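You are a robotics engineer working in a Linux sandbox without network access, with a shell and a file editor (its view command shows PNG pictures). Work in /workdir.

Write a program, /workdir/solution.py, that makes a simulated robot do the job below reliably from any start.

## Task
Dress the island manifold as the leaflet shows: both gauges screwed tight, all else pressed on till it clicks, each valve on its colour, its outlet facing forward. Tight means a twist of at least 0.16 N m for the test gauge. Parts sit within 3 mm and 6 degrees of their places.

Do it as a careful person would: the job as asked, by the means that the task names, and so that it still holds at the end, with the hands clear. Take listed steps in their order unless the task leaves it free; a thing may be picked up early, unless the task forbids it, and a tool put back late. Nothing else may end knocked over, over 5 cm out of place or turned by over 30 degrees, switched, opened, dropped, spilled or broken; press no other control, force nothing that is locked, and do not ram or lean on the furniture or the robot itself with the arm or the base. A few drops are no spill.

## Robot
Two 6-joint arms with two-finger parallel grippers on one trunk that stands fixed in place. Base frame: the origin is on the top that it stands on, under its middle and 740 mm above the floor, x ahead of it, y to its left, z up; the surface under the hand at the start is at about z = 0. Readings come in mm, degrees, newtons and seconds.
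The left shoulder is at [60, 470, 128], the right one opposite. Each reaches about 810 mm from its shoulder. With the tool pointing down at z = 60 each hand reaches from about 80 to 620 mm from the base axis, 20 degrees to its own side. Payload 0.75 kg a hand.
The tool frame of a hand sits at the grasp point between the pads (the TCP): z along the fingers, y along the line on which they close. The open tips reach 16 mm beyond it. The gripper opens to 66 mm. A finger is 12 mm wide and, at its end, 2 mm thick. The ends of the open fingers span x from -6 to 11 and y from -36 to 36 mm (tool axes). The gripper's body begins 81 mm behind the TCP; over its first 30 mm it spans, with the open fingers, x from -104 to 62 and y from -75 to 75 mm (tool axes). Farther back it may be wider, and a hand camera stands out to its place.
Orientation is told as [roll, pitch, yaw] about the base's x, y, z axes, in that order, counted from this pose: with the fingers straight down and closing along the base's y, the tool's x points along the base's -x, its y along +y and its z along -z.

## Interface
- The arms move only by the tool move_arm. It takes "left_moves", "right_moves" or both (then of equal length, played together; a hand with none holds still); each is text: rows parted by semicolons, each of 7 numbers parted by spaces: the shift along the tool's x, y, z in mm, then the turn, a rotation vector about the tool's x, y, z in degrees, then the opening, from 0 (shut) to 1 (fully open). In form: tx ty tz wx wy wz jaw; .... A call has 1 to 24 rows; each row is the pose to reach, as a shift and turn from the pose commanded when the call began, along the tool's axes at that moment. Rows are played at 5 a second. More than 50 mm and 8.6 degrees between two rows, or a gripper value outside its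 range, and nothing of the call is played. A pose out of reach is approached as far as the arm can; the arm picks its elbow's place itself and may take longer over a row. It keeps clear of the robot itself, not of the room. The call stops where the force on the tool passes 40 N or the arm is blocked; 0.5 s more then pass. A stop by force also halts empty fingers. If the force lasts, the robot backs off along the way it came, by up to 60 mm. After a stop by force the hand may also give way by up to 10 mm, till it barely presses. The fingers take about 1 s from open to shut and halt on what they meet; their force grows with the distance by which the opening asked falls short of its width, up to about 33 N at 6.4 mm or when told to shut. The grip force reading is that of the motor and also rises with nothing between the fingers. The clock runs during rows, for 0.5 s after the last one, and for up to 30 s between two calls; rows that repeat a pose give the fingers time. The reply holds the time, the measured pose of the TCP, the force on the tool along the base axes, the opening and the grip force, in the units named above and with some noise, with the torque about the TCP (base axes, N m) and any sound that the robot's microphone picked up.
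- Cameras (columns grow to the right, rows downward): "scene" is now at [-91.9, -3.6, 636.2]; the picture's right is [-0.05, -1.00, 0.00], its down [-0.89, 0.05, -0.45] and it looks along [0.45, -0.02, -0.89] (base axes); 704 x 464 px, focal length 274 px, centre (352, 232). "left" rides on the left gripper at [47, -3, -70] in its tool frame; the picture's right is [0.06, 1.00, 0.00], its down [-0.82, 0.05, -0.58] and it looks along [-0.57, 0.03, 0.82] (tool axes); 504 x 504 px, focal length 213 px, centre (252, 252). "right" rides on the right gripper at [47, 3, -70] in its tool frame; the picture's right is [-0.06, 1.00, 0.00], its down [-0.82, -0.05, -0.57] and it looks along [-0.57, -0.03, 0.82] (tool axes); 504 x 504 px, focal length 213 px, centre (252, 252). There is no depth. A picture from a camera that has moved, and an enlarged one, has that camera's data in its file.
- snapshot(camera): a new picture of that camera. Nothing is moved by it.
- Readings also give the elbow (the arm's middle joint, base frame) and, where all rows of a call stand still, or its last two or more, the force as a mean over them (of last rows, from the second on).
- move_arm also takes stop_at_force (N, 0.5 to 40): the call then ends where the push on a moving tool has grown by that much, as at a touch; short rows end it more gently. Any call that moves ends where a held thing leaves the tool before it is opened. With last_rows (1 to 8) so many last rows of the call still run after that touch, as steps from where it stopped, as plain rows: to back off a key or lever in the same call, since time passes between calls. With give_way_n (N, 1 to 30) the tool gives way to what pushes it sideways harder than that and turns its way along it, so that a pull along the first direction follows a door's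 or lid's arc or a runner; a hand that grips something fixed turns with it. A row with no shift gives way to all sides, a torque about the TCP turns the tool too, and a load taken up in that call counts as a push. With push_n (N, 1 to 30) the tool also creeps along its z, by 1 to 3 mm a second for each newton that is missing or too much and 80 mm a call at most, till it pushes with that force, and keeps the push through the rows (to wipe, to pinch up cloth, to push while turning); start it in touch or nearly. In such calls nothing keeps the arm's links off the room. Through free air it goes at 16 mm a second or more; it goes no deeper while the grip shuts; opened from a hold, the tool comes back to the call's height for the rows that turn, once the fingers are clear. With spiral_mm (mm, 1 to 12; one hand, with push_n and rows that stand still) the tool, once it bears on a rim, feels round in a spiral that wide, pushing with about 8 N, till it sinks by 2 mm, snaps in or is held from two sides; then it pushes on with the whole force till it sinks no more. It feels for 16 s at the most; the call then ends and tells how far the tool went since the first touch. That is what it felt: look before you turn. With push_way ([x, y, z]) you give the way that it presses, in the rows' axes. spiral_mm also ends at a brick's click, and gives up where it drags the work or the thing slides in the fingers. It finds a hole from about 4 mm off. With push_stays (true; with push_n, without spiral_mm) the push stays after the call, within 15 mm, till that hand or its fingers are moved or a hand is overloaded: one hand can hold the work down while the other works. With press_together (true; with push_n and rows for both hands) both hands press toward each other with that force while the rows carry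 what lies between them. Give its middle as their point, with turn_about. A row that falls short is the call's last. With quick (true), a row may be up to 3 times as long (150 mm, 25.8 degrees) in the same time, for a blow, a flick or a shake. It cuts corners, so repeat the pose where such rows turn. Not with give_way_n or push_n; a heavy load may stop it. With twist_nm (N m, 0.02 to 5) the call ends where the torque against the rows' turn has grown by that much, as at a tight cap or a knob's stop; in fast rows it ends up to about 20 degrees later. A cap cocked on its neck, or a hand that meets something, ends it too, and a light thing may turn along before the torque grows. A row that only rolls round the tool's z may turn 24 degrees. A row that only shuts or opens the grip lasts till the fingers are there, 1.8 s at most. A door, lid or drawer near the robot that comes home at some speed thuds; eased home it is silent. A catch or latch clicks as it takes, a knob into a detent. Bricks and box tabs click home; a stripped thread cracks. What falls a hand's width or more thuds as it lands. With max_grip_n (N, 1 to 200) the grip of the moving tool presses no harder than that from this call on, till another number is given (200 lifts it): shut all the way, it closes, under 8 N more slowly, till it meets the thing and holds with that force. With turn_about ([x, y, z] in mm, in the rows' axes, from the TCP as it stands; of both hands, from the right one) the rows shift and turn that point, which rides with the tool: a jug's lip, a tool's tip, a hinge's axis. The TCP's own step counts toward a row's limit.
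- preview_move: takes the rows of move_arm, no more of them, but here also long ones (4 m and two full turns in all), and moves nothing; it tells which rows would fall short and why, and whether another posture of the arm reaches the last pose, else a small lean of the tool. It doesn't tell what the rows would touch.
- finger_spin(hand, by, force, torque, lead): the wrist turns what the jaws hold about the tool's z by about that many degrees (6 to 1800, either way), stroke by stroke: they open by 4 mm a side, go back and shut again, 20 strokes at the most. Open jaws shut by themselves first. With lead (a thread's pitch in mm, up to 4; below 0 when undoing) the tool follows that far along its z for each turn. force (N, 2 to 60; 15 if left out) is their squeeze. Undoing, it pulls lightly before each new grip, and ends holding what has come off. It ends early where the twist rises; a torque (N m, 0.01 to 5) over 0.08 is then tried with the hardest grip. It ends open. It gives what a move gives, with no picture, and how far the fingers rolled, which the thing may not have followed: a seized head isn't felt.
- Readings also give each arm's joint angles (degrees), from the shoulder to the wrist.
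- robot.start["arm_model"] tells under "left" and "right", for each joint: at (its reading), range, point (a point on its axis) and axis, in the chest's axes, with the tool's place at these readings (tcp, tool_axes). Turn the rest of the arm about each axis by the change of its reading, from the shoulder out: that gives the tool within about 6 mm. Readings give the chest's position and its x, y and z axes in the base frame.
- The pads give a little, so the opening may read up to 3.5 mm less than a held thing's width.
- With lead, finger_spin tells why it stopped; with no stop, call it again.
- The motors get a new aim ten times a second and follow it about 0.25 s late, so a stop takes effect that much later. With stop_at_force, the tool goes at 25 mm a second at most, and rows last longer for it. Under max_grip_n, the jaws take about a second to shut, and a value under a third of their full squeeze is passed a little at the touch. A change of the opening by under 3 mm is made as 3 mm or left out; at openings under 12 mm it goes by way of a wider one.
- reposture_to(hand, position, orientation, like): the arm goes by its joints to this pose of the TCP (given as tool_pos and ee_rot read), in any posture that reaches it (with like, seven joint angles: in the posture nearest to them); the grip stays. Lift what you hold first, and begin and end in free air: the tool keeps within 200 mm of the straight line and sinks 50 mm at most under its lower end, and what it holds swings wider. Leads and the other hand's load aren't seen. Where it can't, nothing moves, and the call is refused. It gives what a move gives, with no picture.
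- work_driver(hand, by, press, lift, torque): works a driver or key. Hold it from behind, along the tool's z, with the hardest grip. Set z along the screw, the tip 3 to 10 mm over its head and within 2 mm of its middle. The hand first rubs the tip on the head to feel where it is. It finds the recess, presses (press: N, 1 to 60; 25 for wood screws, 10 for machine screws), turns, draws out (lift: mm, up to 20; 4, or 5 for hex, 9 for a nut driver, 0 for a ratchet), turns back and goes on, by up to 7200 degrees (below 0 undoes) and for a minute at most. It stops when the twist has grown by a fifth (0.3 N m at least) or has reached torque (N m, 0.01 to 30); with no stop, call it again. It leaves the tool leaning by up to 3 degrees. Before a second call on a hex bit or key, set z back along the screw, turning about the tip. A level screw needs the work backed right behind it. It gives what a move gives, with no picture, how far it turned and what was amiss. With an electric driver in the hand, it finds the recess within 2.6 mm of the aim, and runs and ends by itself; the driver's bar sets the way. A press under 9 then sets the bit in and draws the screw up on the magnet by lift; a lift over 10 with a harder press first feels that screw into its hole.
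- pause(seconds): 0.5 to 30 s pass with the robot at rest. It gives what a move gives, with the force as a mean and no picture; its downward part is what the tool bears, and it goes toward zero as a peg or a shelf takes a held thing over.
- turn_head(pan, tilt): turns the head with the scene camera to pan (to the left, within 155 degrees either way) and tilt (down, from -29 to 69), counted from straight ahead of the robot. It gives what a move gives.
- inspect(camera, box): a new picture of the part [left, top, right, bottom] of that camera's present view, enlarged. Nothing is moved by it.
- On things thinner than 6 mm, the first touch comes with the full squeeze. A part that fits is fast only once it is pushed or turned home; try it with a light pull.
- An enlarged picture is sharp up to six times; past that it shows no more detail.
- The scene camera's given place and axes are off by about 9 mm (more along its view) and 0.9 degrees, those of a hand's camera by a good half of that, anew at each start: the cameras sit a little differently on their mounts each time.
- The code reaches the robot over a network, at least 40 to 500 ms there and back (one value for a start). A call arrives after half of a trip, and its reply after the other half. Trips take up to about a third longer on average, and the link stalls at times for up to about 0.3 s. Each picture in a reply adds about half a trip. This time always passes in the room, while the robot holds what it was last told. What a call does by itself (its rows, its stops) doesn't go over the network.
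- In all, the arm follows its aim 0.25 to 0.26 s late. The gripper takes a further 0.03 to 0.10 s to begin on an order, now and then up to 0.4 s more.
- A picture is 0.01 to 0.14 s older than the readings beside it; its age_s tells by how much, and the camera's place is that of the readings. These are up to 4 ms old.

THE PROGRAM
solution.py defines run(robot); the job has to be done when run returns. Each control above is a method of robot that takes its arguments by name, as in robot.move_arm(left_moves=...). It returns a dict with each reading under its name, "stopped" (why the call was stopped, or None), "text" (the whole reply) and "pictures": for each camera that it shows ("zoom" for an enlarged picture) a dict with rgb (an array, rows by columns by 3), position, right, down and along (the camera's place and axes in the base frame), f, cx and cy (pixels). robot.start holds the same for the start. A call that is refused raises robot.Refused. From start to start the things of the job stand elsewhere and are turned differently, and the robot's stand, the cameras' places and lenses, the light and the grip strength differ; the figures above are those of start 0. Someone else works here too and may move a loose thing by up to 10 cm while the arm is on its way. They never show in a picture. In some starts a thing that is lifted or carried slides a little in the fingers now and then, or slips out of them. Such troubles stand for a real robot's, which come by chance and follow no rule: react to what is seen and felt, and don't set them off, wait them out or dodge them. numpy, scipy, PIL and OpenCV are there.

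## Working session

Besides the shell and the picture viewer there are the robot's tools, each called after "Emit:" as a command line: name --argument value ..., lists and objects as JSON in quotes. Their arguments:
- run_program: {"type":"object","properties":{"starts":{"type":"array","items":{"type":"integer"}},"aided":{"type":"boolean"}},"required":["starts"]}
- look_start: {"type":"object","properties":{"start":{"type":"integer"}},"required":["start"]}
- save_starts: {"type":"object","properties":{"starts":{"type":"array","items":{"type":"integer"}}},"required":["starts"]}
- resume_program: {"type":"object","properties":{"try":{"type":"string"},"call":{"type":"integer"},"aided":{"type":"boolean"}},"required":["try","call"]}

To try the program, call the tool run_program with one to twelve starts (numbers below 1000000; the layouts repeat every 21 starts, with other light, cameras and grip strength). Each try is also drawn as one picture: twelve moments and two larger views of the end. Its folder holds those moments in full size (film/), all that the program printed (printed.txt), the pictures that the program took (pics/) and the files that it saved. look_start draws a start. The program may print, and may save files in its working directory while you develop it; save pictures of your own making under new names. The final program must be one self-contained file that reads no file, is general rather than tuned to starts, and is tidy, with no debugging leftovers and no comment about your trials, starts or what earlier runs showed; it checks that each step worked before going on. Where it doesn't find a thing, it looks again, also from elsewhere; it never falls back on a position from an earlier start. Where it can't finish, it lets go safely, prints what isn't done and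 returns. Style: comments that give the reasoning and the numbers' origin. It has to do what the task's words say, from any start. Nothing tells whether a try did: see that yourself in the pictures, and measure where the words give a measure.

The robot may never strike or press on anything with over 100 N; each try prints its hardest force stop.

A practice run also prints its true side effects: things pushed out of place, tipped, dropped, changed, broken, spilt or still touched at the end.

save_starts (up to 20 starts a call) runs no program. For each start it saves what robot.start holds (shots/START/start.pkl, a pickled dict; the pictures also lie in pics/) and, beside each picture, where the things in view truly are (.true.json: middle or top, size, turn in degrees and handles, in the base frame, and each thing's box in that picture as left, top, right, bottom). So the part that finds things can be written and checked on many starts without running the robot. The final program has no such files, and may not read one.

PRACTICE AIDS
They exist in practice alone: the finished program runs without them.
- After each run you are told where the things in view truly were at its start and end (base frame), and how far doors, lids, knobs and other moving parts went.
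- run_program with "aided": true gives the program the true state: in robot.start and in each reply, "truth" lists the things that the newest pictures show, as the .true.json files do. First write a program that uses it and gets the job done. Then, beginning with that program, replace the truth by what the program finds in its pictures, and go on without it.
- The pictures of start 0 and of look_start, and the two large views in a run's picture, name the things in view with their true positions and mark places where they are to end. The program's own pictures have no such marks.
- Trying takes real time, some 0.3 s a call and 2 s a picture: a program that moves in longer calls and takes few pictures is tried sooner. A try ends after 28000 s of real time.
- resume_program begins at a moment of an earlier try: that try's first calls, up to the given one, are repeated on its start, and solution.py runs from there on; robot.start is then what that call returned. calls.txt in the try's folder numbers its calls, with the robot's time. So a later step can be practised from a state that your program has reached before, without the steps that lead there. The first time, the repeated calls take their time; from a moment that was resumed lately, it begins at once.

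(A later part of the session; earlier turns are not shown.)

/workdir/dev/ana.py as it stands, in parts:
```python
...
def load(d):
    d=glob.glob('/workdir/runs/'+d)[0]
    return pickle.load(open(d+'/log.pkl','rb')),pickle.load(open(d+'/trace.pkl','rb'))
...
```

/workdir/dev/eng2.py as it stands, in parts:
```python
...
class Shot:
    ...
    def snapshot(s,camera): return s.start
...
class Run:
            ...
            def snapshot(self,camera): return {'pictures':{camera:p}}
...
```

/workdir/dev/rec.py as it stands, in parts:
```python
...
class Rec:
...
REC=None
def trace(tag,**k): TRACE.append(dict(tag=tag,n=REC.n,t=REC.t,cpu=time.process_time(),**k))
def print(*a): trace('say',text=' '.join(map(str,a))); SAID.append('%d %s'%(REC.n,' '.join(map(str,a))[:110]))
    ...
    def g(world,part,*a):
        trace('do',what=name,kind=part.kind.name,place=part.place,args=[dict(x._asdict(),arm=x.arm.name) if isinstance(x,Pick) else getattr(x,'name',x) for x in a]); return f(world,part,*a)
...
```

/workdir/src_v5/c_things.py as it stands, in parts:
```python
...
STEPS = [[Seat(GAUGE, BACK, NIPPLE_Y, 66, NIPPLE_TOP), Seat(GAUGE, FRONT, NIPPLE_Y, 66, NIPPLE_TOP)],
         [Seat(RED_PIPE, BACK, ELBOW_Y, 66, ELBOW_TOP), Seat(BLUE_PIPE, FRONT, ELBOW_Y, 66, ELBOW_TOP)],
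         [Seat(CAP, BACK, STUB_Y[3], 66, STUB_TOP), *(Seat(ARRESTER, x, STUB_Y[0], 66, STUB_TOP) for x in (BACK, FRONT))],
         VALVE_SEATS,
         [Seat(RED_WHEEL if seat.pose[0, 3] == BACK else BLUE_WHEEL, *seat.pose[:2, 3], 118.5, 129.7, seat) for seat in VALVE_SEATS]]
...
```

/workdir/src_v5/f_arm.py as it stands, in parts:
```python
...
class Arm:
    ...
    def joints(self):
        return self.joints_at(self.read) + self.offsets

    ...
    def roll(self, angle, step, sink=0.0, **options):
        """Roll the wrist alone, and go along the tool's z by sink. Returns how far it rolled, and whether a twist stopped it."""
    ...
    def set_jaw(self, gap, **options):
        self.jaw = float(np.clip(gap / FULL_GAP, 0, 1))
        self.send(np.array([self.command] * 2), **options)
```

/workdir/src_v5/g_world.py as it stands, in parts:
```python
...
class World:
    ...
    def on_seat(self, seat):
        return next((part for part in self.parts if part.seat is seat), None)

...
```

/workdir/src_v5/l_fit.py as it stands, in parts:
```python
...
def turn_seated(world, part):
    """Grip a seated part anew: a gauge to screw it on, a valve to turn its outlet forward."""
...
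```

```bash
cd /workdir/dev; export OMP_NUM_THREADS=1 OPENBLAS_NUM_THREADS=1; python3 - <<'E'
import ana, glob, collections, numpy as np, os, re
C=collections.Counter(); tw=[]
for d in sorted(glob.glob('/workdir/runs/03[245]_*')):
    L,T=ana.load(os.path.basename(d))
    row=[]
    for e in L:
        for l in e.get('text','').splitlines():
            if l.startswith('heard'): C[re.sub(r'[\d.]+','#',l)[:70]]+=1
        s=e.get('stopped')
        if s and 'torque' in s and 'screw' in e['stack']:
            row.append(s)
    tw.append((os.path.basename(d),row))
print(C)
print(tw[0][1][:2])
vals=[[float(x) for s in r for x in re.findall(r'([\d.]+) N m',s)[:1]] for _,r in tw]
print([len(v) for v in vals]); print(min(min(v) for v in vals if v), max(max(v) for v in vals if v))
E
```

```text
Counter({'heard: snap': 540, 'heard: pop': 1, 'heard: thud, thud': 1})
['stopped in row 19 (left hand): the torque grew by the amount asked; the commanded pose is now the measured one', 'stopped in row 3 (left hand): the torque grew by the amount asked; the commanded pose is now the measured one']
[0, 0, 0, 0, 0, 0, 0, 0, 0, 0, 0, 0, 0, 0, 0, 0, 0, 0, 0, 0, 0, 0, 0, 0, 0, 0, 0, 0, 0, 0, 0, 0, 0, 0, 0, 0]Traceback (most recent call last):
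  File "<stdin>", line 16, in <module>
ValueError: min() iterable argument is empty
```

```bash
cd /workdir; cat src/i_find.py
```

```text
# --------------------------------------------------------------------------------------------------
# Finding the loose parts.
# --------------------------------------------------------------------------------------------------


def upright(pose):
    return pose[2, 2] > 0.97


def on_end(pose):
    return abs(pose[2, 2]) > 0.97


def level(pose):
    """A round part's pose, spun about its axis so that its y is level: then some of its grasps close level too."""
    return pose if on_end(pose) else pose @ rot_z(bearing(*pose[2, :2]) + 180)


def in_block(kind, pose):
    return kind in (RED_PIPE, BLUE_PIPE) and upright(pose)


def on_bench(place):
    """On the bench that the arms stand on, whose far edge and ends are measured from pictures."""
    return -120 < place[0] < 650 and abs(place[1]) < 620


def part_skin(kind, pose, view):
    points, materials, area = skin_in_view(kind.shape, pose, view)
    free = points[:, 2] > (BLOCK_TOP if in_block(kind, pose) else -np.inf)
    return points[free], materials[free], area


def support(kind, pose, view, reach=0.0, step=1.0):
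    """Slide the part over the bench by up to reach. At the best place: the mm2 that speak for it, those in sight, the pose."""
    points, materials, area = part_skin(kind, pose, view)
    shifts = grid(span(reach, step), span(reach, step), [0])
    votes, shows = evidence(view, points + shifts[:, None], materials)
    best = np.argmax(votes.sum(1) - 0.05 * norm(shifts, axis=1))
    return votes[best].sum() * area, shows[best].sum() * area, shift(*shifts[best]) @ pose


def patches(view, material):
    """The middle pixels of patches of that material which no known thing accounts for."""
    covered = cv2.dilate(np.isfinite(view.depth).astype(np.uint8), np.ones((2, 2))).repeat(4, 0).repeat(4, 1)
    mask = (LIKELIEST[view.bins] == material) & (EVIDENCE[material, view.bins] > 0.5) & (covered[:view.size[1], :view.size[0]] == 0)
    _, _, stats, middles = cv2.connectedComponentsWithStats(cv2.morphologyEx(mask.astype(np.uint8), cv2.MORPH_OPEN, np.ones((2, 2))))
    places = view.on_level(middles, 20)
    # The smallest mark is a valve's band seen end on, the largest a gauge's dial.
    return [middle for middle, place, area in zip(middles[1:], places[1:], stats[1:, 4])
            if on_bench(place) and area > 12 and 50 < area / view.per_mm(place) ** 2 < 3500]


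def most_support(tries):
    return max(tries, key=lambda found: found[0])


def turned_rests(kind, rest, place, yaws):
    """The poses in which a part rests that way with its middle over place. A round part on end looks the same at any yaw."""
    yaws = yaws if kind.outlet or not on_end(rest) else [0]
    return shift(*place[:2]) @ rot_z(yaws) @ shift(*-(rest @ kind.middle)[:2, 3]) @ rest


def explain(kind, view, pixel, material, rests):
    """The pose, among the ways to rest, in which the part has that material at the pixel and suits the picture best."""
    tries = []
    for rest in rests:
        for pose in turned_rests(kind, rest, view.on_level(pixel[None], (rest @ kind.middle)[2, 3])[0], range(0, 360, 20)):
            points, materials, _ = part_skin(kind, pose, view)
            if np.any(materials == material):
                mark = points[materials == material].mean(0)
                tries.append(support(kind, shift(*(view.on_level(pixel[None], mark[2])[0] - mark)) @ pose, view, 10, 5))
    if not tries:
        return None
    pose = most_support(tries)[2]
    middle = shift(*(pose @ kind.middle)[:2, 3])
    return most_support([support(kind, middle @ rot_z(yaw) @ inv(middle) @ pose, view, 4, 2) for yaw in (0, -7, 7, -14, 14)])


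def rested(kind, pose):
    """The pose set right onto the bench, if it is nearly so: the bench is known better than a picture tells height and lean."""
    middle = pose @ kind.middle
    for rest in kind.rests:
        own = middle if kind.outlet or on_end(rest) else level(middle)
        miss = own @ inv(rest @ kind.middle)
        if angle_between(miss[:3, 2], Z) < 10 and abs(middle[2, 3] - (rest @ kind.middle)[2, 3]) < 7:
            turned = rot_z(bearing(*miss[:2, 0])) @ rest
            return shift(*(middle - turned @ kind.middle)[:2, 3]) @ turned
    return pose


def fit_kind(kind, pose, views, *how):
    """fit_edges for one part. No picture tells how a round part is spun about its axis."""
    return fit_edges([(kind.shape, SAME)], pose, views, *how, spin=bool(kind.outlet))


def fit_resting(kind, pose, views, others, reaches):
    """Fit a part that rests on something: free to slide and turn, but hardly to rise or lean."""
    frame = shift(*(pose @ kind.middle)[:3, 3])
    if in_block(kind, pose):
        others = others + [(BLOCK, shift(*pose[:2, 3]) @ shift(y=PIPE_PITCH / 2))]
    fit = fit_kind(kind, pose, views, others, frame, (8, 8, 1, 1, 1, 12), reaches)
    fit.pose = rested(kind, fit.pose)
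    return fit


def fit_any_rest(kind, pose, views, others, reaches):
    """Colours find a part, but may mistake how it rests there: a valve's outlet to the left for one to the right, say.

    So every way that they allow is fitted, and the edges decide; the given pose gives way only to a clearly better one."""
    place, yaws = (pose @ kind.middle)[:3, 3], bearing(*pose[:2, 2]) + np.arange(0, 360, 20)
    tries = [most_support([support(kind, way, views[0], 6, 2) for way in turned_rests(kind, rest, place, yaws)]) for rest in kind.rests]
    least = max(0.7 * support(kind, pose, views[0])[0], 0)
    fits = [fit_resting(kind, start, views, others, reaches) for start in [pose] + [way for speaks, _, way in tries if speaks > least]]
    return max(fits, key=lambda fit: fit.count * fit.share * (1.2 if fit is fits[0] else 1))


class Candidate:
    """A part that one view suggests, weighed in all views."""

    def __init__(self, kind, pose, views):
        self.kind, self.pose = kind, pose
        self.weigh(views)

    def weigh(self, views):
        place = (self.pose @ self.kind.middle)[:3, 3]
        views = [view for view in views if view.holds(view.project(place), -20)]
        speaks, shows = np.array([support(self.kind, self.pose, view, 3, 3)[:2] for view in views] + [(0, 1)]).T
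        sharpness = np.array([min(view.per_mm(place), 1.5) for view in views] + [1])
        self.views = [views[i] for i in np.argsort(-speaks[:-1] * sharpness[:-1])[:3] if speaks[i] > 0]
        self.share = np.sum(speaks * sharpness) / np.sum(shows * sharpness)
        self.area = speaks.max()


def missing(world):
    counts = {kind: sum(seat.kind is kind for seat in SEATS) - sum(part.kind is kind for part in world.parts) for kind in KINDS}
    return [kind for kind, count in counts.items() if count > 0]


def place_block(world):
    """The block is of the bench's colour, so it is placed by the two pipes in it."""
    feet = [part.pose[:3, 3] for part in world.parts if in_block(part.kind, part.pose) and not part.seat and not part.hand]
    if len(feet) == 2:
        world.block = shift(*np.mean(feet, 0)[:2]) @ rot_z(bearing(*(feet[0] - feet[1])[:2]) + 90)


def find_block(world, view):
    """Without both pipes, only its dark holes and a shade of colour tell the block, which may have been pushed."""
    others = [thing for thing in world.things() if thing[0] is not BLOCK]
    view.cover(others + view.screens, 60)
    top = grid(span(28, 4), span(58, 4), [BLOCK_TOP])
    hole, beside = np.hypot(top[:, 0], np.abs(top[:, 1]) - PIPE_PITCH / 2) < 9, BLOCK_SOLID.distance(top) > 0
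    pose = world.block
    for reach, turn, step in ((110, 90, 9), (9, 9, 3)):
        pose = search_bench(view, top, np.where(hole, BLACK, BOARD), np.select([hole, beside], [2, -1], 1), pose, reach, turn, step)
    old, new = (fit_edges([(BLOCK, SAME)], start, [view], others, start, (6, 6, 0.1, 0.1, 0.1, 6), (6, 3, 2)) for start in (world.block, pose))
    trace("block", old=(old.share, old.count), new=(new.share, new.count), pose=new.pose, before=world.block)
    if new.count > max(1.5 * old.count, 24):
        world.block = flat(new.pose)


def core(kind):
    """Points on a part's axis, well inside of it, as balls."""
    return grid([0], [0], np.linspace(8, kind.length - 8, 5), [0])


def plausible(world, kind, pose):
    """Whether a part can be there: inside of nothing else, not behind the leaflet, and not where it was twice sought in vain."""
    place = (pose @ kind.middle)[:3, 3]
    behind, aside, _ = carry(inv(world.leaflet), place)
    return ((in_block(kind, pose) or clearance(carry_balls(pose[None], core(kind)), world.solids())[0] > 2)
            and not (behind > 0 and abs(aside) < 215)
            and sum(other is kind and norm(place - there) < 25 for other, there in world.phantoms) < 2)


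def detect(world, views, unusual=False):
    """Add those of the missing parts that the views show."""
    for view in views:
        view.uncover()
        view.cover(world.things(*world.parts) + view.screens)
        view.cover([(part.kind.shape, part.pose) for part in world.parts], 30)
    # A cap looks much like a piece of a valve, so the first round only takes what accounts for more than a cap can.
    for least, view in itertools.product((600, 150), views):
        candidates, wanted = [], missing(world)
        for material in {mark for kind in wanted for mark in kind.marks}:
            for pixel, kind in itertools.product(patches(view, material), wanted):
                found = material in kind.marks and explain(kind, view, pixel, material, kind.rests[:None if unusual else kind.usual])
                if found and found[0] > max(least, 0.3 * found[1]):
                    candidates.append(Candidate(kind, found[2], views))
        # The part that accounts for most goes first, and hides its pixels from the smaller ones that might be a piece of it.
        for candidate in sorted(candidates, key=lambda candidate: -candidate.area * candidate.share):
            candidate.weigh(views)
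            if candidate.kind in missing(world) and candidate.share > 0.35 and candidate.area * candidate.share > least:
                fit = fit_any_rest(candidate.kind, candidate.pose, candidate.views, world.things(), (5, 3, 2))
                if fit.share > 0.35 and fit.count > 25 and plausible(world, candidate.kind, fit.pose):
                    world.parts.append(Part(candidate.kind, fit.pose))
                    place_block(world)
                    for other in views:
                        other.cover([(candidate.kind.shape, fit.pose)], 30)


def scene_tiles(world):
    """The bench as the head sees it, enlarged about three times."""
    return [world.look_scene(np.array([x, y, 0.0]), (250, 180)) for x in (130, 450) for y in (400, 0, -400)]


def lookout(world, arm, target, yaws=range(-150, 151, 30), distance=240):
    """The nearest free joint angles from which the hand looks steeply down on target; None if there are none."""
    yaw, tilt = grid(yaws, (-30, -15, 0, 15)).T
    tools = looking_at(arm, target, distance, yaw, tilt)
    joints = arm.joints_at(tools)
    free = (joint_room(joints) > 3) & (world.room(arm, joints, world.solids(), FULL_GAP) > TRAVEL_ROOM + 4)
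    cost = np.abs(tilt + 30) + 0.2 * np.abs(joints[:, 5] - arm.joints[5])
    return joints[free][cost[free].argmin()] if free.any() else None


def fit_tumbled(world, kind, spot, views):
    """Fit a part that passes through spot at any slant: the colours suggest a dozen poses, and the edges decide."""
    def ranked(poses):
        votes = [sum(evidence(view, points, materials)[0].sum() * area for view in views
                     for points, materials, area in [skin_in_view(kind.shape, pose, view)]) for pose in poses]
        return poses[np.argsort(votes)[::-1]]

    for view in views:
        view.uncover()
        view.cover(world.things() + view.screens)
    yaw, tilt, spin, share = grid(range(0, 360, 30), range(0, 181, 30), range(0, 360 if kind.outlet else 1, 60), (0.15, 0.5, 0.85)).T
    poses = ranked(shift(*spot) @ rot_z(yaw) @ rot_y(tilt) @ rot_z(spin) @ shift(z=-share * kind.length))
    nudges, fits = np.r_[np.zeros((1, 6)), np.eye(6), -np.eye(6)] * (1, 1, 1, 2, 2, 4), []
    while len(poses) and len(fits) < 12:
        pose = poses[0]
        poses = poses[(angle_between(poses[:, :3, 2], pose[:3, 2]) > 40) | (bool(kind.outlet) & (poses[:, :3, 0] @ pose[:3, 0] < 0))]
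        for size in np.repeat((5, 2.5), 5):
            pose = ranked(pose @ kind.middle @ from_step(size * nudges) @ inv(kind.middle))[0]
        fits.append(fit_kind(kind, pose, views, world.things(), pose @ kind.middle, (4, 4, 4, 10, 10, 15), (5, 3, 2, 1.5)))
    return max(fits, key=lambda fit: fit.count * fit.share)


def stray_spots(world, kind, views):
    """Up to three places in the open where several views have one of the part's colours."""
    points = grid(range(-20, 640, 7), range(-620, 621, 7), range(10, 110, 7))
    votes = np.max([sum(evidence(view, points, mark)[0] for view in views) for mark in kind.marks], 0)
    points = points[np.argsort(-votes)[:min(np.sum(votes > 1.5), 3000)]]
    points, spots = points[clearance(np.c_[points, 0 * points[:, 0]][:, None], world.solids()) > 4], []
    while len(points) and len(spots) < 3:
        spots.append(points[0])
        points = points[norm(points - points[0], axis=1) > 40]
    return spots


def look_round(world, spot):
    """Close views of a place from all sides that a hand gets to, and one from the head."""
    views = []
    for arm in sorted(world.arms, key=lambda arm: -arm.side * spot[1]):
        for yaw in (-135, -45, 45, 135):
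            if len(views) < 4 and (station := lookout(world, arm, spot, (yaw - 15, yaw, yaw + 15), 190)) is not None:
                world.travel(arm, station)
                views.append(world.look(arm))
        world.park(arm)
    return views + [world.look_scene(spot, (120, 90))]


def detect_strays(world, views):
    """A part that fell may lie on the manifold's board, across its tubes or against something else."""
    for view in views:
        view.uncover()
        view.cover(world.things() + view.screens, 200, BOARD)       # the colours of known things are no sign of it
    for kind in missing(world):
        for spot in stray_spots(world, kind, views):
            if kind in missing(world):
                close = look_round(world, spot)
                fit = fit_tumbled(world, kind, spot, close)
                colours = Candidate(kind, fit.pose, close).share
                trace("stray", kind=kind.name, spot=spot, share=fit.share, count=fit.count, colour=colours, pose=fit.pose, views=len(close))
                if fit.share > 0.4 and fit.count > 50 and colours > 0.35 and plausible(world, kind, fit.pose):
                    world.parts.append(Part(kind, rested(kind, fit.pose)))


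def survey(world, views=(), near=()):
    """Look for the missing parts: from the head, then with the hands wherever the head's sight is blocked.

    Parts that were lost near some places may have fallen, and then rest in unusual ways."""
    for arm in world.arms:
        world.park(arm)
        arm.jaw = 1.0                                       # shut fingers would fill much of the hand's picture
    if world.block is not None and sum(in_block(part.kind, part.pose) for part in world.loose) < 2:
        find_block(world, world.look_scene(world.block[:3, 3], (250, 180)))
    views = scene_tiles(world) + list(views)
    detect(world, views, bool(near))
    round_manifold = carry(world.manifold, [(130, 120, 0), (130, -120, 0), (0, 270, 0), (0, -270, 0), (0, 70, 0), (0, -70, 0)])
    beside = [(x, side * y, 0) for x, y in ((500, 330), (300, 520), (20, 150)) for side in (1, -1)]
    for target in np.array([*near, *round_manifold, *beside]):
        arm = world.arms[int(target[1] < 0)]
        if missing(world) and (station := lookout(world, arm, target)) is not None:
            world.travel(arm, station)
            views.insert(0, world.look(arm))
            detect(world, views[:1], bool(near))
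    if missing(world):
        detect(world, views, True)
    if missing(world):
        detect_strays(world, views)


def look_again(world):
    """Find the parts that have gone from their places: first from where the hands are, then all over the bench."""
    near, world.lost = world.lost, []
    views = [world.look(arm) for arm in world.arms if not world.parked(arm)]
    detect(world, views, True)
    if missing(world):
        survey(world, views, near)
```

```bash
cd /workdir; cat src/j_plan.py; cat dev/build.py
```

```text
# --------------------------------------------------------------------------------------------------
# Planning: which hand takes a part, how, and by what way it gets to its seat. A part goes there
# directly, or from hand to hand, or it is first set down where it can be taken better.
# Choices are rated in one measure of cost; an easy pick or fit costs about 5, an impossible one inf.
# --------------------------------------------------------------------------------------------------

TAKE_PLAY, LEAVE_PLAY = 7, 4        # how far from a part each finger is opened to take it and to let it go
# In a tight place one finger goes down closer to the part, or even wedges it aside: that finger's play, and the cost of it.
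TIGHT_PLAYS = ((3, 8), (-1.5, 30))
# Beside its own turret a hand stops short of a part's middle and takes it with the very tips: by how much, and the cost of it.
SHORT_PICKS = ((3.5, 10), (7, 30), (10, 60))
LIFT = 45                           # how far a part is lifted straight up; that gets a pipe out of its block
EXTRA_STEP = 30                     # the cost of a handover, or of setting a part down and taking it again
STUCK = 300                         # costs above this stand for places from which no way to the seat is known yet

# hold: the tool's pose in the part's frame; width: the part's between the pads; gap: the opening on the way in.
Pick = collections.namedtuple("Pick", "cost arm hold width gap", defaults=(np.inf, None, None, None, None))


def cheapest(*choices):
    return min(choices, key=lambda choice: choice[0])


def stand_off(kind, holds):
    """How far back along its z the tool has to be for its tips to be well clear of the part."""
    x, _, z = np.moveaxis(carry(inv(holds), kind.balls[:, :3]), -1, 0)
    return 36 - np.min(np.where(np.abs(x) < 28, z, 0), -1)


def fitting_tilts(kind):
    """How far a part may lean in the hand that fits it, away from the hand's camera and toward it.

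    A gauge is screwed by the wrist's roll. A cap that leans toward the camera hides its mouth and shows too few edges."""
    return {GAUGE: (0, 0), CAP: (45, 15)}.get(kind, (45, 45))


class Grasps:
    """The ways to hold a kind of part: the fingers close across its axis, at any tilt and any spin round it."""

    def __init__(self, kind):
        self.spins = np.arange(0, 360, 7.5)
        rank, self.tilt, self.spin = grid(range(len(kind.holds)), range(-165, 181, 15), self.spins).T
        height = np.take(kind.holds, rank.astype(int))
        pad = shift(z=7) if kind is GAUGE else PAD                  # a gauge has to be on the axis that the wrist rolls about
        self.holds = shift(z=height) @ rot_z(self.spin) @ rot_y(180 + self.tilt) @ inv(pad)
        self.width = np.array([2 * kind.radius_between(h - 6, h + 6) for h in height])
        self.back, free = stand_off(kind, self.holds), np.ones(len(height), bool)
        for back, play in ((0, 2), (0, TAKE_PLAY), (12, LEAVE_PLAY), (24, LEAVE_PLAY)):
            balls = carry_balls(self.holds[free] @ shift(z=-back), gripper_balls(self.width[free] + 2 * play))
            free[free] = clearance(balls, kind.solids, 2.0) > 1.5
        self.cost = np.where(free, 2 * rank, np.inf)
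        # Held anywhere but on its flats, a valve's hexagon turns to them under the push, and the outlet with it.
        self.on_hexagon = bool(kind.outlet) & (height > 40)
        away, toward = fitting_tilts(kind)
        self.fits = (free & (rank < kind.fits) & (self.tilt >= -away) & (self.tilt <= toward)
                     & (self.spin % np.where(self.on_hexagon, 60, 15) == np.where(self.on_hexagon, 30, 0)))

    def beside(self, hold, width):
        """The cost of each fitting grasp while the other hand has the part."""
        cost, near = np.full(len(self.holds), np.inf), np.flatnonzero(self.fits)
        for back, gap in ((0, width), (0, width + 2 * TAKE_PLAY), (20, width)):
            balls = carry_balls(self.holds[near] @ shift(z=-back), gripper_balls(self.width[near] + 2 * TAKE_PLAY))
            room = clearance(balls, gripper_solids(hold, gap), 15.0)
            cost[near] = np.where(room > 5, np.maximum(60 / np.maximum(room, 5), np.nan_to_num(cost[near], posinf=0)), np.inf)
            near = near[room > 5]
        return cost

    @functools.cache
    def beside_grasp(self, index):
        return self.beside(self.holds[index], self.width[index])

    def distinct(self, cost, count):
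        """The cheapest grasps, one for each height and tilt."""
        table = cost.reshape(-1, len(self.spins))
        rows = [row for row in np.argsort(table.min(1))[:count] if np.isfinite(table[row].min())]
        return [row * len(self.spins) + table[row].argmin() for row in rows]


grasps_of = functools.cache(Grasps)


def tips_height(tools, gap):
    return tools[:, 2, 3] + 3 * tools[:, 2, 0] + 16 * tools[:, 2, 2] - 4 * np.abs(tools[:, 2, 0]) - (gap / 2 + 2) * np.abs(tools[:, 2, 1])


def rate(world, arm, tools, gap, back, solids, strict=True, wanted=True, ample=-1):
    """The cost of working at each tool pose. A part goes in and out straight up and down, the empty hand along its z by back.

    Plans are strict, so that a grip that comes out a little askew still serves. Less room than ample is a last resort."""
    cost, tilt = np.full(len(tools), np.inf), angle_between(tools[:, :3, 2], -Z)
    gap = np.minimum(np.broadcast_to(gap, len(tools)), FULL_GAP)
    index = np.flatnonzero(wanted & (tilt < (50 if strict else 62)) & (tips_height(tools, gap) > (1 if strict else -1)))
    behind = tools[index] @ shift(z=-np.broadcast_to(back, len(tools))[index])
    joints = arm.joints_at(np.array([tools[index], behind, shift(z=LIFT) @ tools[index]]))
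    reach, room, least = joint_room(joints).min(0) + (-2 if strict else 3), np.full(len(index), np.inf), 1 if strict else -1
    for way_point in joints[:2]:
        good = (reach > 0) & (room > least)
        room[good] = np.minimum(room[good], world.room(arm, way_point[good], solids[1:], gap[index[good]]))    # all but the bench
    good = (reach > 0) & (room > least)
    index, room, reach = index[good], room[good], reach[good]
    cost[index] = 60 / (room - least + 1) + 30 * np.maximum(ample - room, 0) + 60 / (reach + 4) + (tilt[index] / 15) ** 2
    return cost


def rate_at_seat(world, arm, tools, gap, back, solids, strict=False, wanted=True):
    """The same for work at a seat. The hand steers by its camera there, which should see a good quarter of the two tubes;
    and under a push it may slide on by some mm, where a finger must not come down on a neighbour."""
    tubes = carry(world.manifold, grid((FRONT, BACK), range(-175, 176, 25), [TUBE_Z]))
    seen = carry(inv(shift(z=30) @ tools @ arm.mount), tubes)
    in_sight = np.mean(np.abs(seen[..., :2]).max(-1) < 1.1 * seen[..., 2], -1)             # the picture reaches 50 degrees to each side
    return (world.shunned(arm, tools) + 500 * np.maximum(0.28 - in_sight, 0)
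            + rate(world, arm, tools, gap, back, solids, strict, wanted & (in_sight > 0.1), 6.5))


def fitting_cost(world, part, homes):
    """The cost of fitting the held part at each of these poses. To be pushed, its axis has to be well between the pads;
    to be screwed, on the wrist's."""
    hold = inv(part.grip)
    off_wrist = angle_between(part.grip[:3, 2], -Z) > 4 or norm(carry(part.grip, (0, 0, 36))[:2]) > 4
    if ((part.kind is GAUGE and off_wrist) or norm((hold @ PAD)[:2, 3]) > 6.5
            or bearing(-part.grip[2, 2], part.grip[0, 2]) > fitting_tilts(part.kind)[1] + 15):
        return np.full(len(homes), np.inf)
    return rate_at_seat(world, part.hand, homes @ hold, part.width + 2 * LEAVE_PLAY, stand_off(part.kind, hold), world.solids())


def seat_pose(world, seat):
    return world.manifold @ seat.pose


def off_board(world, place):
    """How far a place is from the manifold's board, seen from above."""
    return norm(np.maximum(np.abs(carry(inv(world.manifold), place)[:2]) - (89, 200), 0))


class Planner:
    """Plans for one part and its seat; the seats before that one count as filled."""

    def __init__(self, world, part, seat):
        self.world, self.part, self.seat, self.grasps = world, part, seat, grasps_of(part.kind)
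        filled = [other.seat for other in world.parts]
        self.to_come = [solid.moved(seat_pose(world, other)) for other in SEATS[:SEATS.index(seat)] if other not in filled
                        for solid in other.kind.solids]
        self.solids = world.solids(part)

    def fit_cost(self):
        """For each arm, the cost of fitting the part with each grasp."""
        grasps, costs = self.grasps, {}
        for arm in self.world.arms:
            cost = grasps.cost + rate_at_seat(self.world, arm, seat_pose(self.world, self.seat) @ grasps.holds,
                                              grasps.width + 2 * LEAVE_PLAY, grasps.back, self.solids + self.to_come, True, grasps.fits)
            if not self.part.kind.outlet:                           # a round part may go on at any spin
                cost = cost.reshape(-1, len(grasps.spins)).min(1).repeat(len(grasps.spins))
            costs[arm] = cost
        return costs

    def picks(self, arm, pose, solids):
        """For each grasp, the best way to come by it at that pose: a Pick of arrays."""
        grasps, best = self.grasps, None
        floor = BOARD_TOP * (off_board(self.world, (pose @ self.part.kind.middle)[:3, 3]) == 0)
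        wanted = np.isfinite(grasps.cost) & (grasps.spin % (15 if on_end(pose) else 7.5) == 0)
        ways = [(TAKE_PLAY, 0, 0, 0), *((*tight, side, 0) for tight in TIGHT_PLAYS for side in (-1, 1))]
        outward = (pose @ self.part.kind.middle - arm.shoulder)[:3, 3] * (1, 1, 0)
        ways += [(LEAVE_PLAY, extra, 0, short) for short, extra in SHORT_PICKS if norm(outward) < 160]
        for play, extra, side, short in ways:
            if best and best.cost.min() < extra + 8:
                continue
            x, _, z = short * (unit(outward) @ (pose @ grasps.holds)[:, :3, :3]).T
            holds, gap = grasps.holds @ shift(x, side * (TAKE_PLAY - play) / 2, z), grasps.width + TAKE_PLAY + play
            # A hand that leans stays back, so that its lower tip clears the bench; the part is then held nearer the tips.
            back = np.clip(1.1 * (floor + 2.2 - tips_height(pose @ holds, gap)), 0, 5.5)
            holds = holds @ shift(z=-back)
            cost = (grasps.cost + extra + 1.5 * back + self.world.shunned(arm, pose @ holds)
                    + rate(self.world, arm, pose @ holds, gap, grasps.back, solids, wanted=wanted))
            best = best or Pick(cost, [arm] * len(cost), holds, grasps.width, gap)
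            better = cost < best.cost
            best.cost[better], best.hold[better], best.gap[better] = cost[better], holds[better], gap[better]
        return best

    def best_pick(self, pose, solids):
        """The pick of the best way from pose to the seat without setting the part down, with the whole way's cost."""
        best = Pick()
        for arm in self.world.arms:
            picks, taker_cost = self.picks(arm, pose, solids), self.fit_cost[self.world.other(arm)]
            total = picks.cost + self.fit_cost[arm]
            for index in self.grasps.distinct(picks.cost, 12):
                if picks.cost[index] + EXTRA_STEP + taker_cost.min() < min(best.cost, total.min()):
                    handed = picks.cost[index] + EXTRA_STEP + np.min(taker_cost + self.grasps.beside_grasp(index))
                    total[index] = min(total[index], handed)
            best = cheapest(best, Pick(total.min(), *(field[total.argmin()] for field in picks[1:])))
        return best

    def prospect(self, pose):
        """The cost from a place on; where no way is known, a part is better off upright and between the arms."""
        return min(self.best_pick(pose, self.solids + self.to_come).cost, STUCK + angle_between(pose[:3, 2], Z) + abs(pose[1, 3]) / 4)

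    def spots(self):
        """Free places on the bench, the roomy and near ones first."""
        places = grid(range(90, 500, 25), range(-400, 401, 25), [20])
        room = clearance(np.c_[places, 0 * places[:, 0]][:, None], self.solids[1:], 90.0)
        order = np.argsort(0.1 * norm(places - self.part.place, axis=1) - room)
        spots = []
        for place in places[order[room[order] > self.part.kind.radius + 22]]:
            if all(norm(place - other) > 45 for other in spots):
                spots.append(place)
        return spots

    def best_put(self, picks, strict=True):
        """Which of the picks, and which resting pose to set the part down in, lead on best: cost, pick and pose."""
        kind, best = self.part.kind, (np.inf, Pick(), None)
        rests = [rest for rest in kind.rests if not in_block(kind, rest) and rest[2, 2] > self.part.pose[2, 2] - 0.5]
        for count, spot in enumerate(self.spots() if picks else []):
            for rest in rests:
                spins = rot_z([0] if kind.outlet else range(0, 360, 10))
                poses = (turned_rests(kind, rest, spot, range(0, 360, 15))[:, None] @ spins).reshape(-1, 4, 4)
                puts = [pick.cost + rate(self.world, pick.arm, poses @ pick.hold, pick.width + 2 * LEAVE_PLAY,
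                                         stand_off(kind, pick.hold), self.solids, strict) for pick in picks]
                choice, turn = np.unravel_index(np.argmin(puts), np.shape(puts))
                cost = puts[choice][turn] + EXTRA_STEP + 0.5 * count
                if cost + 10 < best[0]:
                    best = cheapest(best, (cost + self.prospect(rested(kind, poses[turn])), picks[choice], poses[turn]))
            if best[0] < min(pick.cost for pick in picks) + 60 + 6 * count:      # the longer the search, the less choosy
                break
        return best

    def pick_to_move(self):
        choices = []
        for arm in self.world.arms:
            picks = self.picks(arm, self.part.pose, self.solids)
            choices += [Pick(*(field[index] for field in picks)) for index in self.grasps.distinct(picks.cost, 8)]
        cost, pick, _ = self.best_put(choices)
        return pick._replace(cost=cost)

    def pick(self):
        best = self.best_pick(self.part.pose, self.solids)
        return best if best.cost < 70 else cheapest(best, self.pick_to_move())

    def ease(self, solids):
        return min(self.picks(arm, self.part.pose, solids).cost.min() for arm in self.world.arms)

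    def walled_in(self):
        """Whether the parts that are fitted before it would make the part much harder to take."""
        lasting = self.world.solids(*self.world.loose)
        return off_board(self.world, self.part.place) < 120 and self.ease(lasting + self.to_come) > self.ease(lasting) + 15

    def blocker(self):
        """The loose part that is most in the way of taking this one, if any is."""
        near = [other for other in self.world.loose if other is not self.part and norm(other.place - self.part.place) < 130]
        if near and self.ease(self.world.solids(self.part, *near)) + 40 < self.ease(self.solids):
            return min(near, key=lambda other: (self.ease(self.world.solids(self.part, other)), norm(other.place - self.part.place)))
        return None

    def fit(self):
        """Cost and spin with which the holding hand can fit the part."""
        spins = rot_z([0] if self.part.kind.outlet else range(0, 360, 15))
        cost = fitting_cost(self.world, self.part, seat_pose(self.world, self.seat) @ spins)
        return cost.min(), spins[cost.argmin()]

    def handover(self):
        """The other hand's pick, and the part's pose in the air for it."""
        world, part, grasps = self.world, self.part, self.grasps
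        giver, taker = part.hand, world.other(part.hand)
        cost = self.fit_cost[taker] + grasps.beside(inv(part.grip), part.width)
        # In front of the manifold, and rather low, where a part that slips doesn't fall far.
        x, y, z, heading, slope, spin = grid((150, 230), (-70, 0, 70), (130, 200, 270), range(0, 360, 30), (0, 30, 60, 90), range(0, 360, 30)).T
        poses = shift(x, y, z) @ rot_z(heading) @ rot_y(slope) @ rot_z(spin) @ inv(part.kind.middle)
        way = shift(z=[0, -60])
        gives = giver.joints_at((poses @ inv(part.grip))[:, None] @ way)
        reached = joint_room(gives).min(1) > 5
        poses, gives, effort = poses[reached], gives[reached], 150 / joint_room(gives[reached]).min(1) + z[reached] / 40
        found = []
        for index in (index for index in np.argsort(cost)[:10] if np.isfinite(cost[index])):
            takes = taker.joints_at((poses @ grasps.holds[index])[:, None] @ way)
            reach = joint_room(takes).min(1)
            found += [(cost[index] + effort[i] + 150 / reach[i], index, i, takes[i]) for i in np.flatnonzero(reach > 5)]
        for _, index, i, takes in sorted(found, key=lambda choice: choice[0]):
            if all(world.room(arm, joints, self.solids, FULL_GAP).min() > TRAVEL_ROOM + 4 for arm, joints in ((giver, gives[i]), (taker, takes))):
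                width = grasps.width[index]
                return Pick(cost[index] + EXTRA_STEP, taker, grasps.holds[index], width, width + 2 * TAKE_PLAY), poses[i]
        return Pick(), None
import sys,glob,os
def source(): return '\n\n\n'.join(open(f).read().strip('\n') for f in sorted(glob.glob('/workdir/src/*.py')))+'\n'
if __name__=='__main__':
    s=source()
    for f in sys.argv[1:]: s+='\n\n'+open('/workdir/dev/'+f).read()
    compile(s,'solution.py','exec'); open('/workdir/solution.py','w').write(s); print(len(s.split('\n')),'lines')
```

```bash
cd /workdir/dev; export OMP_NUM_THREADS=1 OPENBLAS_NUM_THREADS=1; python3 - <<'E'
import ana, glob, collections, numpy as np, os, re
out=[]
for d in sorted(glob.glob('/workdir/runs/03[245]_*')):
    L,T=ana.load(os.path.basename(d)); row=[]
    for i,e in enumerate(L):
        for l in e.get('text','').splitlines():
            if l.startswith('heard') and 'snap' not in l: print(os.path.basename(d),e['n'],l,e['stack'][-5:])
        s=e.get('stopped')
        if s and 'torque' in s and 'screw' in e['stack']:
            side='left' if 'left hand' in s else 'right'
            row.append((round(e[side+'_wrist_torque'][2],2),round(L[i+1][side+'_wrist_torque'][2],2)))
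    out.append(row)
print([len(r) for r in out])
a=np.array([x for r in out for x in r]); print(np.percentile(a,[0,5,50,95,100],axis=0).round(2).tolist())
for r in out[-6:]: print(r)
E
```

```text
034_start64 1138 heard: pop ['attempt', 'recover', 'back_off', 'follow', 'send']
034_start64 1152 heard: thud, thud ['look_again', 'survey', 'travel', 'follow', 'send']
[4, 4, 4, 4, 4, 4, 4, 4, 4, 4, 4, 4, 4, 4, 4, 4, 4, 4, 4, 4, 4, 4, 4, 4, 4, 4, 4, 4, 4, 4, 4, 4, 4, 4, 4, 4]
[[-0.4, -0.36], [-0.35, -0.3], [-0.28, -0.12], [-0.05, 0.17], [0.0, 0.29]]
[(-0.14, -0.13), (-0.33, -0.19), (-0.17, 0.15), (-0.34, -0.15)]
[(-0.15, -0.21), (-0.31, -0.16), (-0.05, 0.29), (-0.3, -0.14)]
[(-0.31, -0.18), (-0.37, 0.05), (-0.18, 0.21), (-0.31, -0.22)]
[(-0.32, -0.2), (-0.32, -0.06), (-0.35, -0.03), (-0.22, 0.13)]
[(-0.03, 0.01), (-0.17, -0.01), (-0.18, -0.09), (-0.17, 0.01)]
[(-0.22, -0.26), (-0.34, -0.26), (-0.26, -0.03), (-0.35, -0.05)]
```

```bash
cd /workdir/dev; export OMP_NUM_THREADS=1 OPENBLAS_NUM_THREADS=1; python3 - <<'E'
import ana,base64,zlib,pickle
L,T=ana.load('035_start84')
t=[t for t in T if t['tag']=='move' and t['seat']=='back red pipe'][0]
print(t['n'])
s='RESUME=%r\n'%base64.b64encode(zlib.compress(pickle.dumps(t['state']))).decode()
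s+='''
OUT=[]
def gy():
    r=REC.snapshot(camera='scene')
    tr=r.get('truth'); 
    if not OUT: builtins.print(str(tr)[:600])
    return tr
def screw(part,height):
    arm=part.hand
    arm.set_jaw(0,max_grip_n=200)
    rows=[]
    for k in range(9):
        r=REC.pause(seconds=1)
        rows.append((round(float(arm.joints[5]),1),r[arm.name+'_wrist_torque'][2],gy()))
        OUT.append(1)
        if abs(r[arm.name+'_wrist_torque'][2])>0.7: break
        arm.roll(2,2)
    trace('test',rows=rows)
    return True
def dress(w):
    for seat in STEPS[0]: turn_seated(w,w.on_seat(seat))
'''
open('res.py','w').write(s)
E
python3 build.py rec.py res.py
```

```text
246
2674 lines
```

Emit:
resume_program --try "035_start84" --call 246 --aided true

```text
start 84: the program ran to its end; ended at 545 s after 56 calls; force stops 0; side effects: none; picture: runs/036_start84/film.png
truly, at the start (base frame, mm): red banded valve middle [196.0, 140.0, 12.0], turned 121.0 degrees; red handwheel middle [361.0, -358.0, 10.0], turned 97.0 degrees; yellow banded valve middle [199.0, 319.0, 12.0], turned 101.0 degrees; red handwheel middle [200.0, -312.0, 10.0], turned -168.0 degrees; blue banded valve middle [565.0, 450.0, 12.0], turned -124.0 degrees; blue handwheel middle [435.0, -336.0, 10.0], turned 113.0 degrees; green banded valve middle [335.0, 238.0, 12.0], turned -119.0 degrees; blue handwheel middle [235.0, -384.0, 10.0], turned 101.0 degrees; white banded valve middle [448.0, 151.0, 12.0], turned 79.0 degrees; blue handwheel middle [123.0, -93.0, 10.0], turned 165.0 degrees; water hammer arrester middle [275.0, 421.0, 13.0], turned 43.0 degrees; red supply pipe middle [507.0, 348.0, 61.0], turned -105.0 degrees; test gauge middle [301.0, -214.0, 25.0],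 turned -82.0 degrees; water hammer arrester middle [450.0, -202.0, 13.0], turned -105.0 degrees; blue supply pipe middle [493.0, 294.0, 61.0], turned -105.0 degrees; brass stop end middle [338.0, -291.0, 16.0], turned -135.0 degrees
truly, at the end (base frame, mm): red banded valve middle [196.0, 140.0, 12.0], turned 121.0 degrees; red handwheel middle [361.0, -358.0, 10.0], turned 97.0 degrees; yellow banded valve middle [199.0, 319.0, 12.0], turned 101.0 degrees; red handwheel middle [200.0, -312.0, 10.0], turned -168.0 degrees; blue banded valve middle [565.0, 450.0, 12.0], turned -124.0 degrees; blue handwheel middle [435.0, -336.0, 10.0], turned 113.0 degrees; green banded valve middle [335.0, 238.0, 12.0], turned -119.0 degrees; blue handwheel middle [235.0, -384.0, 10.0], turned 101.0 degrees; white banded valve middle [448.0, 151.0, 12.0], turned 79.0 degrees; blue handwheel middle [123.0, -93.0, 10.0], turned 165.0 degrees; test gauge middle [278.0, 100.0, 91.0], turned -69.0 degrees; water hammer arrester middle [275.0, 421.0, 13.0], turned 43.0 degrees; red supply pipe middle [507.0, 348.0, 61.0], turned -105.0 degrees; test gauge middle [362.0, 100.0, 91.0], turned 143.0 degrees; water hammer arrester middle [450.0, -202.0, 13.0], turned -105.0 degrees; blue supply pipe middle [493.0, 294.0, 61.0], turned -105.0 degrees
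[{'name': 'red banded valve', 'centre': [196.0, 140.0, 12.0], 'size': [27.0, 42.0, 64.0], 'yaw': 121.0, 'tilt': 93, 'foot_top_z': [-6.0, 30.0]}, {'name': 'red handwheel', 'centre': [361.0, -358.0, 10.0], 'size': [34.0, 34.0, 19.0], 'yaw': 97.0, 'tilt': 0, 'foot_top_z': [0.0, 19.0]}, {'name': 'yellow banded valve', 'centre': [199.0, 319.0, 12.0], 'size': [27.0, 42.0, 64.0], 'yaw': 101.0, 'tilt': 93, 'foot_top_z': [-6.0, 30.0]}, {'name': 'red handwheel', 'centre': [200.0, -312.0, 10.0], 'size': [34.0, 34.0, 19.0], 'yaw': -168.0, 'tilt': 0, 'foot_top_z': [0.0, 19.0]}, {'name': 'blue banded valve'
56 Not done: back red pipe, front blue pipe, back cap, back arrester, front arrester, back red valve, back yellow
calls 56 pics 19 sim 545 cpu 8 real 60
```

```bash
cd /workdir/dev; export OMP_NUM_THREADS=1 OPENBLAS_NUM_THREADS=1; python3 build.py rec.py; python3 - <<'E'
import ana
L,T=ana.load('036_start84')
for t in T:
    if t['tag']=='test':
        for roll,tq,tr in t['rows']:
            print(roll,tq,[(g['centre'][0],g['yaw']) for g in (tr or []) if 'gauge' in g['name']])
        print()
E
```

```text
2650 lines
-5.6 -0.05 [(278.0, -67.0), (362.0, 145.0)]
-5.5 0.23 [(278.0, -67.0), (362.0, 145.0)]
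-4.1 0.3 [(278.0, -67.0), (362.0, 144.0)]
-3.2 0.51 [(278.0, -67.0), (362.0, 143.0)]
-2.8 0.78 [(278.0, -67.0), (362.0, 143.0)]

-104.1 0.0 [(278.0, -67.0), (362.0, 143.0)]
-104.0 0.24 [(278.0, -68.0), (362.0, 143.0)]
-102.8 0.38 [(278.0, -69.0), (362.0, 143.0)]
-102.8 0.68 [(278.0, -69.0), (362.0, 143.0)]
-102.1 0.98 [(278.0, -69.0), (362.0, 143.0)]
```

```bash
cd /workdir/dev
cat > build.py <<'E'
import sys,glob,os,re
def source(): return '\n\n\n'.join(open(f).read().strip('\n') for f in sorted(glob.glob('/workdir/src/*.py')))+'\n'
def final(): return ''.join(l for l in source().splitlines(True) if not re.match(r'\s*trace\(',l))
if __name__=='__main__':
    if sys.argv[1:]==['final']: s=final()
    else:
        s=source()
        for f in sys.argv[1:]: s+='\n\n'+open('/workdir/dev/'+f).read()
    compile(s,'solution.py','exec'); open('/workdir/solution.py','w').write(s); print(len(s.split('\n')),'lines')
E
cat > lint.py <<'E'
import ast,builtins,collections,sys,glob,re,os
from build import final
W=int(sys.argv[1]) if len(sys.argv)>1 else 130
s=final(); tree=ast.parse(s)
loads=collections.Counter(n.id for n in ast.walk(tree) if isinstance(n,ast.Name) and isinstance(n.ctx,ast.Load))
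attrs=collections.Counter(n.attr for n in ast.walk(tree) if isinstance(n,ast.Attribute) and isinstance(n.ctx,ast.Load))
defined=set(dir(builtins))
for n in ast.walk(tree):
    if isinstance(n,(ast.FunctionDef,ast.ClassDef)):
        defined.add(n.name)
        if not loads[n.name] and not attrs[n.name] and not n.name.startswith('__') and n.name!='run': print('unused def',n.name)
    elif isinstance(n,ast.Name) and isinstance(n.ctx,ast.Store): defined.add(n.id)
    elif isinstance(n,ast.arg): defined.add(n.arg)
    elif isinstance(n,ast.alias):
        defined.add(n.asname or n.name)
        if not loads[n.asname or n.name]: print('unused import',n.name)
    elif isinstance(n,ast.ExceptHandler) and n.name: defined.add(n.name)
    if isinstance(n,ast.Attribute) and isinstance(n.ctx,ast.Store) and not attrs[n.attr]: print('unused attr',n.attr)
print('undefined',[k for k in loads if k not in defined])
for n in tree.body:
    if isinstance(n,ast.Assign):
        for m in ast.walk(n):
            if isinstance(m,ast.Name) and isinstance(m.ctx,ast.Store) and not loads[m.id] and m.id!='_': print('unused global',m.id)
for f in ast.walk(tree):
    if isinstance(f,ast.FunctionDef):
        L={m.id for m in ast.walk(f) if isinstance(m,ast.Name) and isinstance(m.ctx,ast.Load)}
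        S={m.id for m in ast.walk(f) if isinstance(m,ast.Name) and isinstance(m.ctx,ast.Store)}|{a.arg for a in f.args.args}
        if S-L-{'_','self'}: print('unused local',f.name,S-L-{'_','self'})
print(collections.Counter(len(l)//10*10 for l in s.splitlines() if len(l)>=110))
for f in sorted(glob.glob('/workdir/src/*.py')):
    for i,l in enumerate(open(f).read().splitlines(),1):
        if len(l)>W and not re.match(r'\s*trace\(',l): print(f'{os.path.basename(f)[:-3]}:{i}:{l}')
E
python3 lint.py 130; cat ed.py
```

```text
unused def wrap
unused def doubt
undefined []
unused global Y
unused local calibrate {'close'}
Counter({110: 116, 120: 103, 130: 44, 140: 3})
c_things:68:            .hexagon(SAME, 20, 45.6, 51.8, BRASS).turned(SAME, (3.8, 51.8), STEEL, (3.8, 62.5), STEEL, (2.8, 63.7), STEEL, (0, 63.7))
c_things:108:    shape = turned_shape(1.2, (0, 6), OTHER, (3.5, 0), colour, (8, 0), colour, (8, 7.5), colour, (16.9, 7.5), colour, (16.9, 16.2),
c_things:121:    1.8, (0, 8), OTHER, (7, 0.8), BRASS, (14.5, 0.8), BRASS, (14.5, 17), BRASS, (5.5, 22), BRASS, (5.5, 27.4), BLACK, (24.9, 27.4),
c_things:128:    (11.4, 32.3), COPPER, (11.4, 48.3), WHITE, (11.4, 66.8), BLUE, (11.4, 71.5), WHITE, (11.4, 74.9), COPPER, (11.4, 86.1), COPPER,
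c_things:132:    1.2, (0, 12), WHITE, (8.2, 1), WHITE, (13.1, 0.6), WHITE, (13.15, 4), BRASS, (13.3, 19.5), BRASS, (11, 27), BRASS, (10.5, 29.7),
c_things:148:    ("red", RED, BACK, 1), ("yellow", YELLOW, BACK, 2), ("blue", BLUE, FRONT, 1), ("green", GREEN, FRONT, 2), ("white", WHITE, FRONT, 3))]
c_things:154:         [Seat(RED_WHEEL if seat.pose[0, 3] == BACK else BLUE_WHEEL, *seat.pose[:2, 3], 118.5, 129.7, seat) for seat in VALVE_SEATS]]
e_body:72:LINK_BOXES = ([((-32, 32), (-50, 50), (0, 330)), ((0, 90), (-50, 50), (270, 330))], [((0, 330), (-45, 45), (-35, 35))], GRIPPER_BOXES)
e_body:81:STAND = Shape(20).turned(SAME, (48, 0), OTHER, (48, 65), OTHER, (38, 65), OTHER, (38, 140)).turned(MAST, (18, 0), OTHER, (18, 480))
e_body:107:    return np.concatenate([finger, finger * (1, -1, 1, 1), np.broadcast_to(GRIPPER_BALLS, np.shape(gap) + GRIPPER_BALLS.shape)], -2)
f_arm:60:        """A camera's given place is off the tool's fresh reading by two fixed steps: one in the tool's axes, one in the base's."""
f_arm:79:            reply = self.robot.move_arm(**{f"{self.name}_moves": row_text(to_step(inv(self.command) @ rows), self.jaw)}, **options)
f_arm:100:                self.note(self.robot.reposture_to(hand=self.name, position=goal[:3, 3].tolist(), orientation=angles.tolist(), like=like))
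g_world:71:        """A hand that ran into something may have pulled loose what is close to it. A valve is pressed again through its wheel."""
g_world:101:        return solids + gripper_solids(tool, arm.gap) + ([solid.moved(tool @ load.grip) for solid in load.kind.solids] if load else [])
g_world:154:        room = clearance(np.concatenate([carry_balls(fore, FOREARM_BALLS), carry_balls(tool, hand), carry_balls(tool, extra)], 1), solids)
h_measure:49:    rim = np.r_[grid((-235, -220, -200, -185, 185, 200, 220, 235), range(15, 240, 25)), grid(range(-180, 181, 20), (-25, -10, 10, 25))]
h_measure:70:    x, y, distance, yaw, tilt, roll = grid((-40, 60), (-20, 60, 140), (230, 290), range(-150, 151, 30), (-24, -8, 10), (-18, 0, 18)).T
h_measure:94:        poses = [inv(world.manifold) @ view.arm.tool_at(view.read + view.arm.offsets) @ view.arm.mount @ seen for view, seen in sightings]
i_find:46:    mask = (LIKELIEST[view.bins] == material) & (EVIDENCE[material, view.bins] > 0.5) & (covered[:view.size[1], :view.size[0]] == 0)
i_find:47:    _, _, stats, middles = cv2.connectedComponentsWithStats(cv2.morphologyEx(mask.astype(np.uint8), cv2.MORPH_OPEN, np.ones((2, 2))))
i_find:112:    tries = [most_support([support(kind, way, views[0], 6, 2) for way in turned_rests(kind, rest, place, yaws)]) for rest in kind.rests]
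i_find:114:    fits = [fit_resting(kind, start, views, others, reaches) for start in [pose] + [way for speaks, _, way in tries if speaks > least]]
i_find:155:        pose = search_bench(view, top, np.where(hole, BLACK, BOARD), np.select([hole, beside], [2, -1], 1), pose, reach, turn, step)
i_find:156:    old, new = (fit_edges([(BLOCK, SAME)], start, [view], others, start, (6, 6, 0.1, 0.1, 0.1, 6), (6, 3, 2)) for start in (world.block, pose))
i_find:187:                found = material in kind.marks and explain(kind, view, pixel, material, kind.rests[:None if unusual else kind.usual])
i_find:227:    yaw, tilt, spin, share = grid(range(0, 360, 30), range(0, 181, 30), range(0, 360 if kind.outlet else 1, 60), (0.15, 0.5, 0.85)).T
i_find:232:        poses = poses[(angle_between(poses[:, :3, 2], pose[:3, 2]) > 40) | (bool(kind.outlet) & (poses[:, :3, 0] @ pose[:3, 0] < 0))]
j_plan:83:    return tools[:, 2, 3] + 3 * tools[:, 2, 0] + 16 * tools[:, 2, 2] - 4 * np.abs(tools[:, 2, 0]) - (gap / 2 + 2) * np.abs(tools[:, 2, 1])
j_plan:110:    in_sight = np.mean(np.abs(seen[..., :2]).max(-1) < 1.1 * seen[..., 2], -1)             # the picture reaches 50 degrees to each side
j_plan:151:                                              grasps.width + 2 * LEAVE_PLAY, grasps.back, self.solids + self.to_come, True, grasps.fits)
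j_plan:195:        return min(self.best_pick(pose, self.solids + self.to_come).cost, STUCK + angle_between(pose[:3, 2], Z) + abs(pose[1, 3]) / 4)
j_plan:250:            return min(near, key=lambda other: (self.ease(self.world.solids(self.part, other)), norm(other.place - self.part.place)))
j_plan:265:        x, y, z, heading, slope, spin = grid((150, 230), (-70, 0, 70), (130, 200, 270), range(0, 360, 30), (0, 30, 60, 90), range(0, 360, 30)).T
j_plan:277:            if all(world.room(arm, joints, self.solids, FULL_GAP).min() > TRAVEL_ROOM + 4 for arm, joints in ((giver, gives[i]), (taker, takes))):
k_handle:23:    elif speaks > 0.3 * shows:                              # seen end on, it shows few edges; its colours are true enough to take it
l_fit:66:    """Lower the held part onto its seat, ENTRY deep. Returns the manifold's pose in the arm's reckoning, and whether it went on."""
l_fit:186:    finally:                                                # whatever else came of it, it is on its seat and must not be pulled at
def sub(p,a,b):
    p='/workdir/src/'+p; s=open(p).read(); assert s.count(a)==1,(p,a,s.count(a)); open(p,'w').write(s.replace(a,b))
def between(p,a,b,new):
    p='/workdir/src/'+p; s=open(p).read(); assert s.count(a)==1,(p,a,s.count(a)); i=s.index(a); j=s.index(b,i) if b else len(s); open(p,'w').write(s[:i]+new+s[j:])
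```

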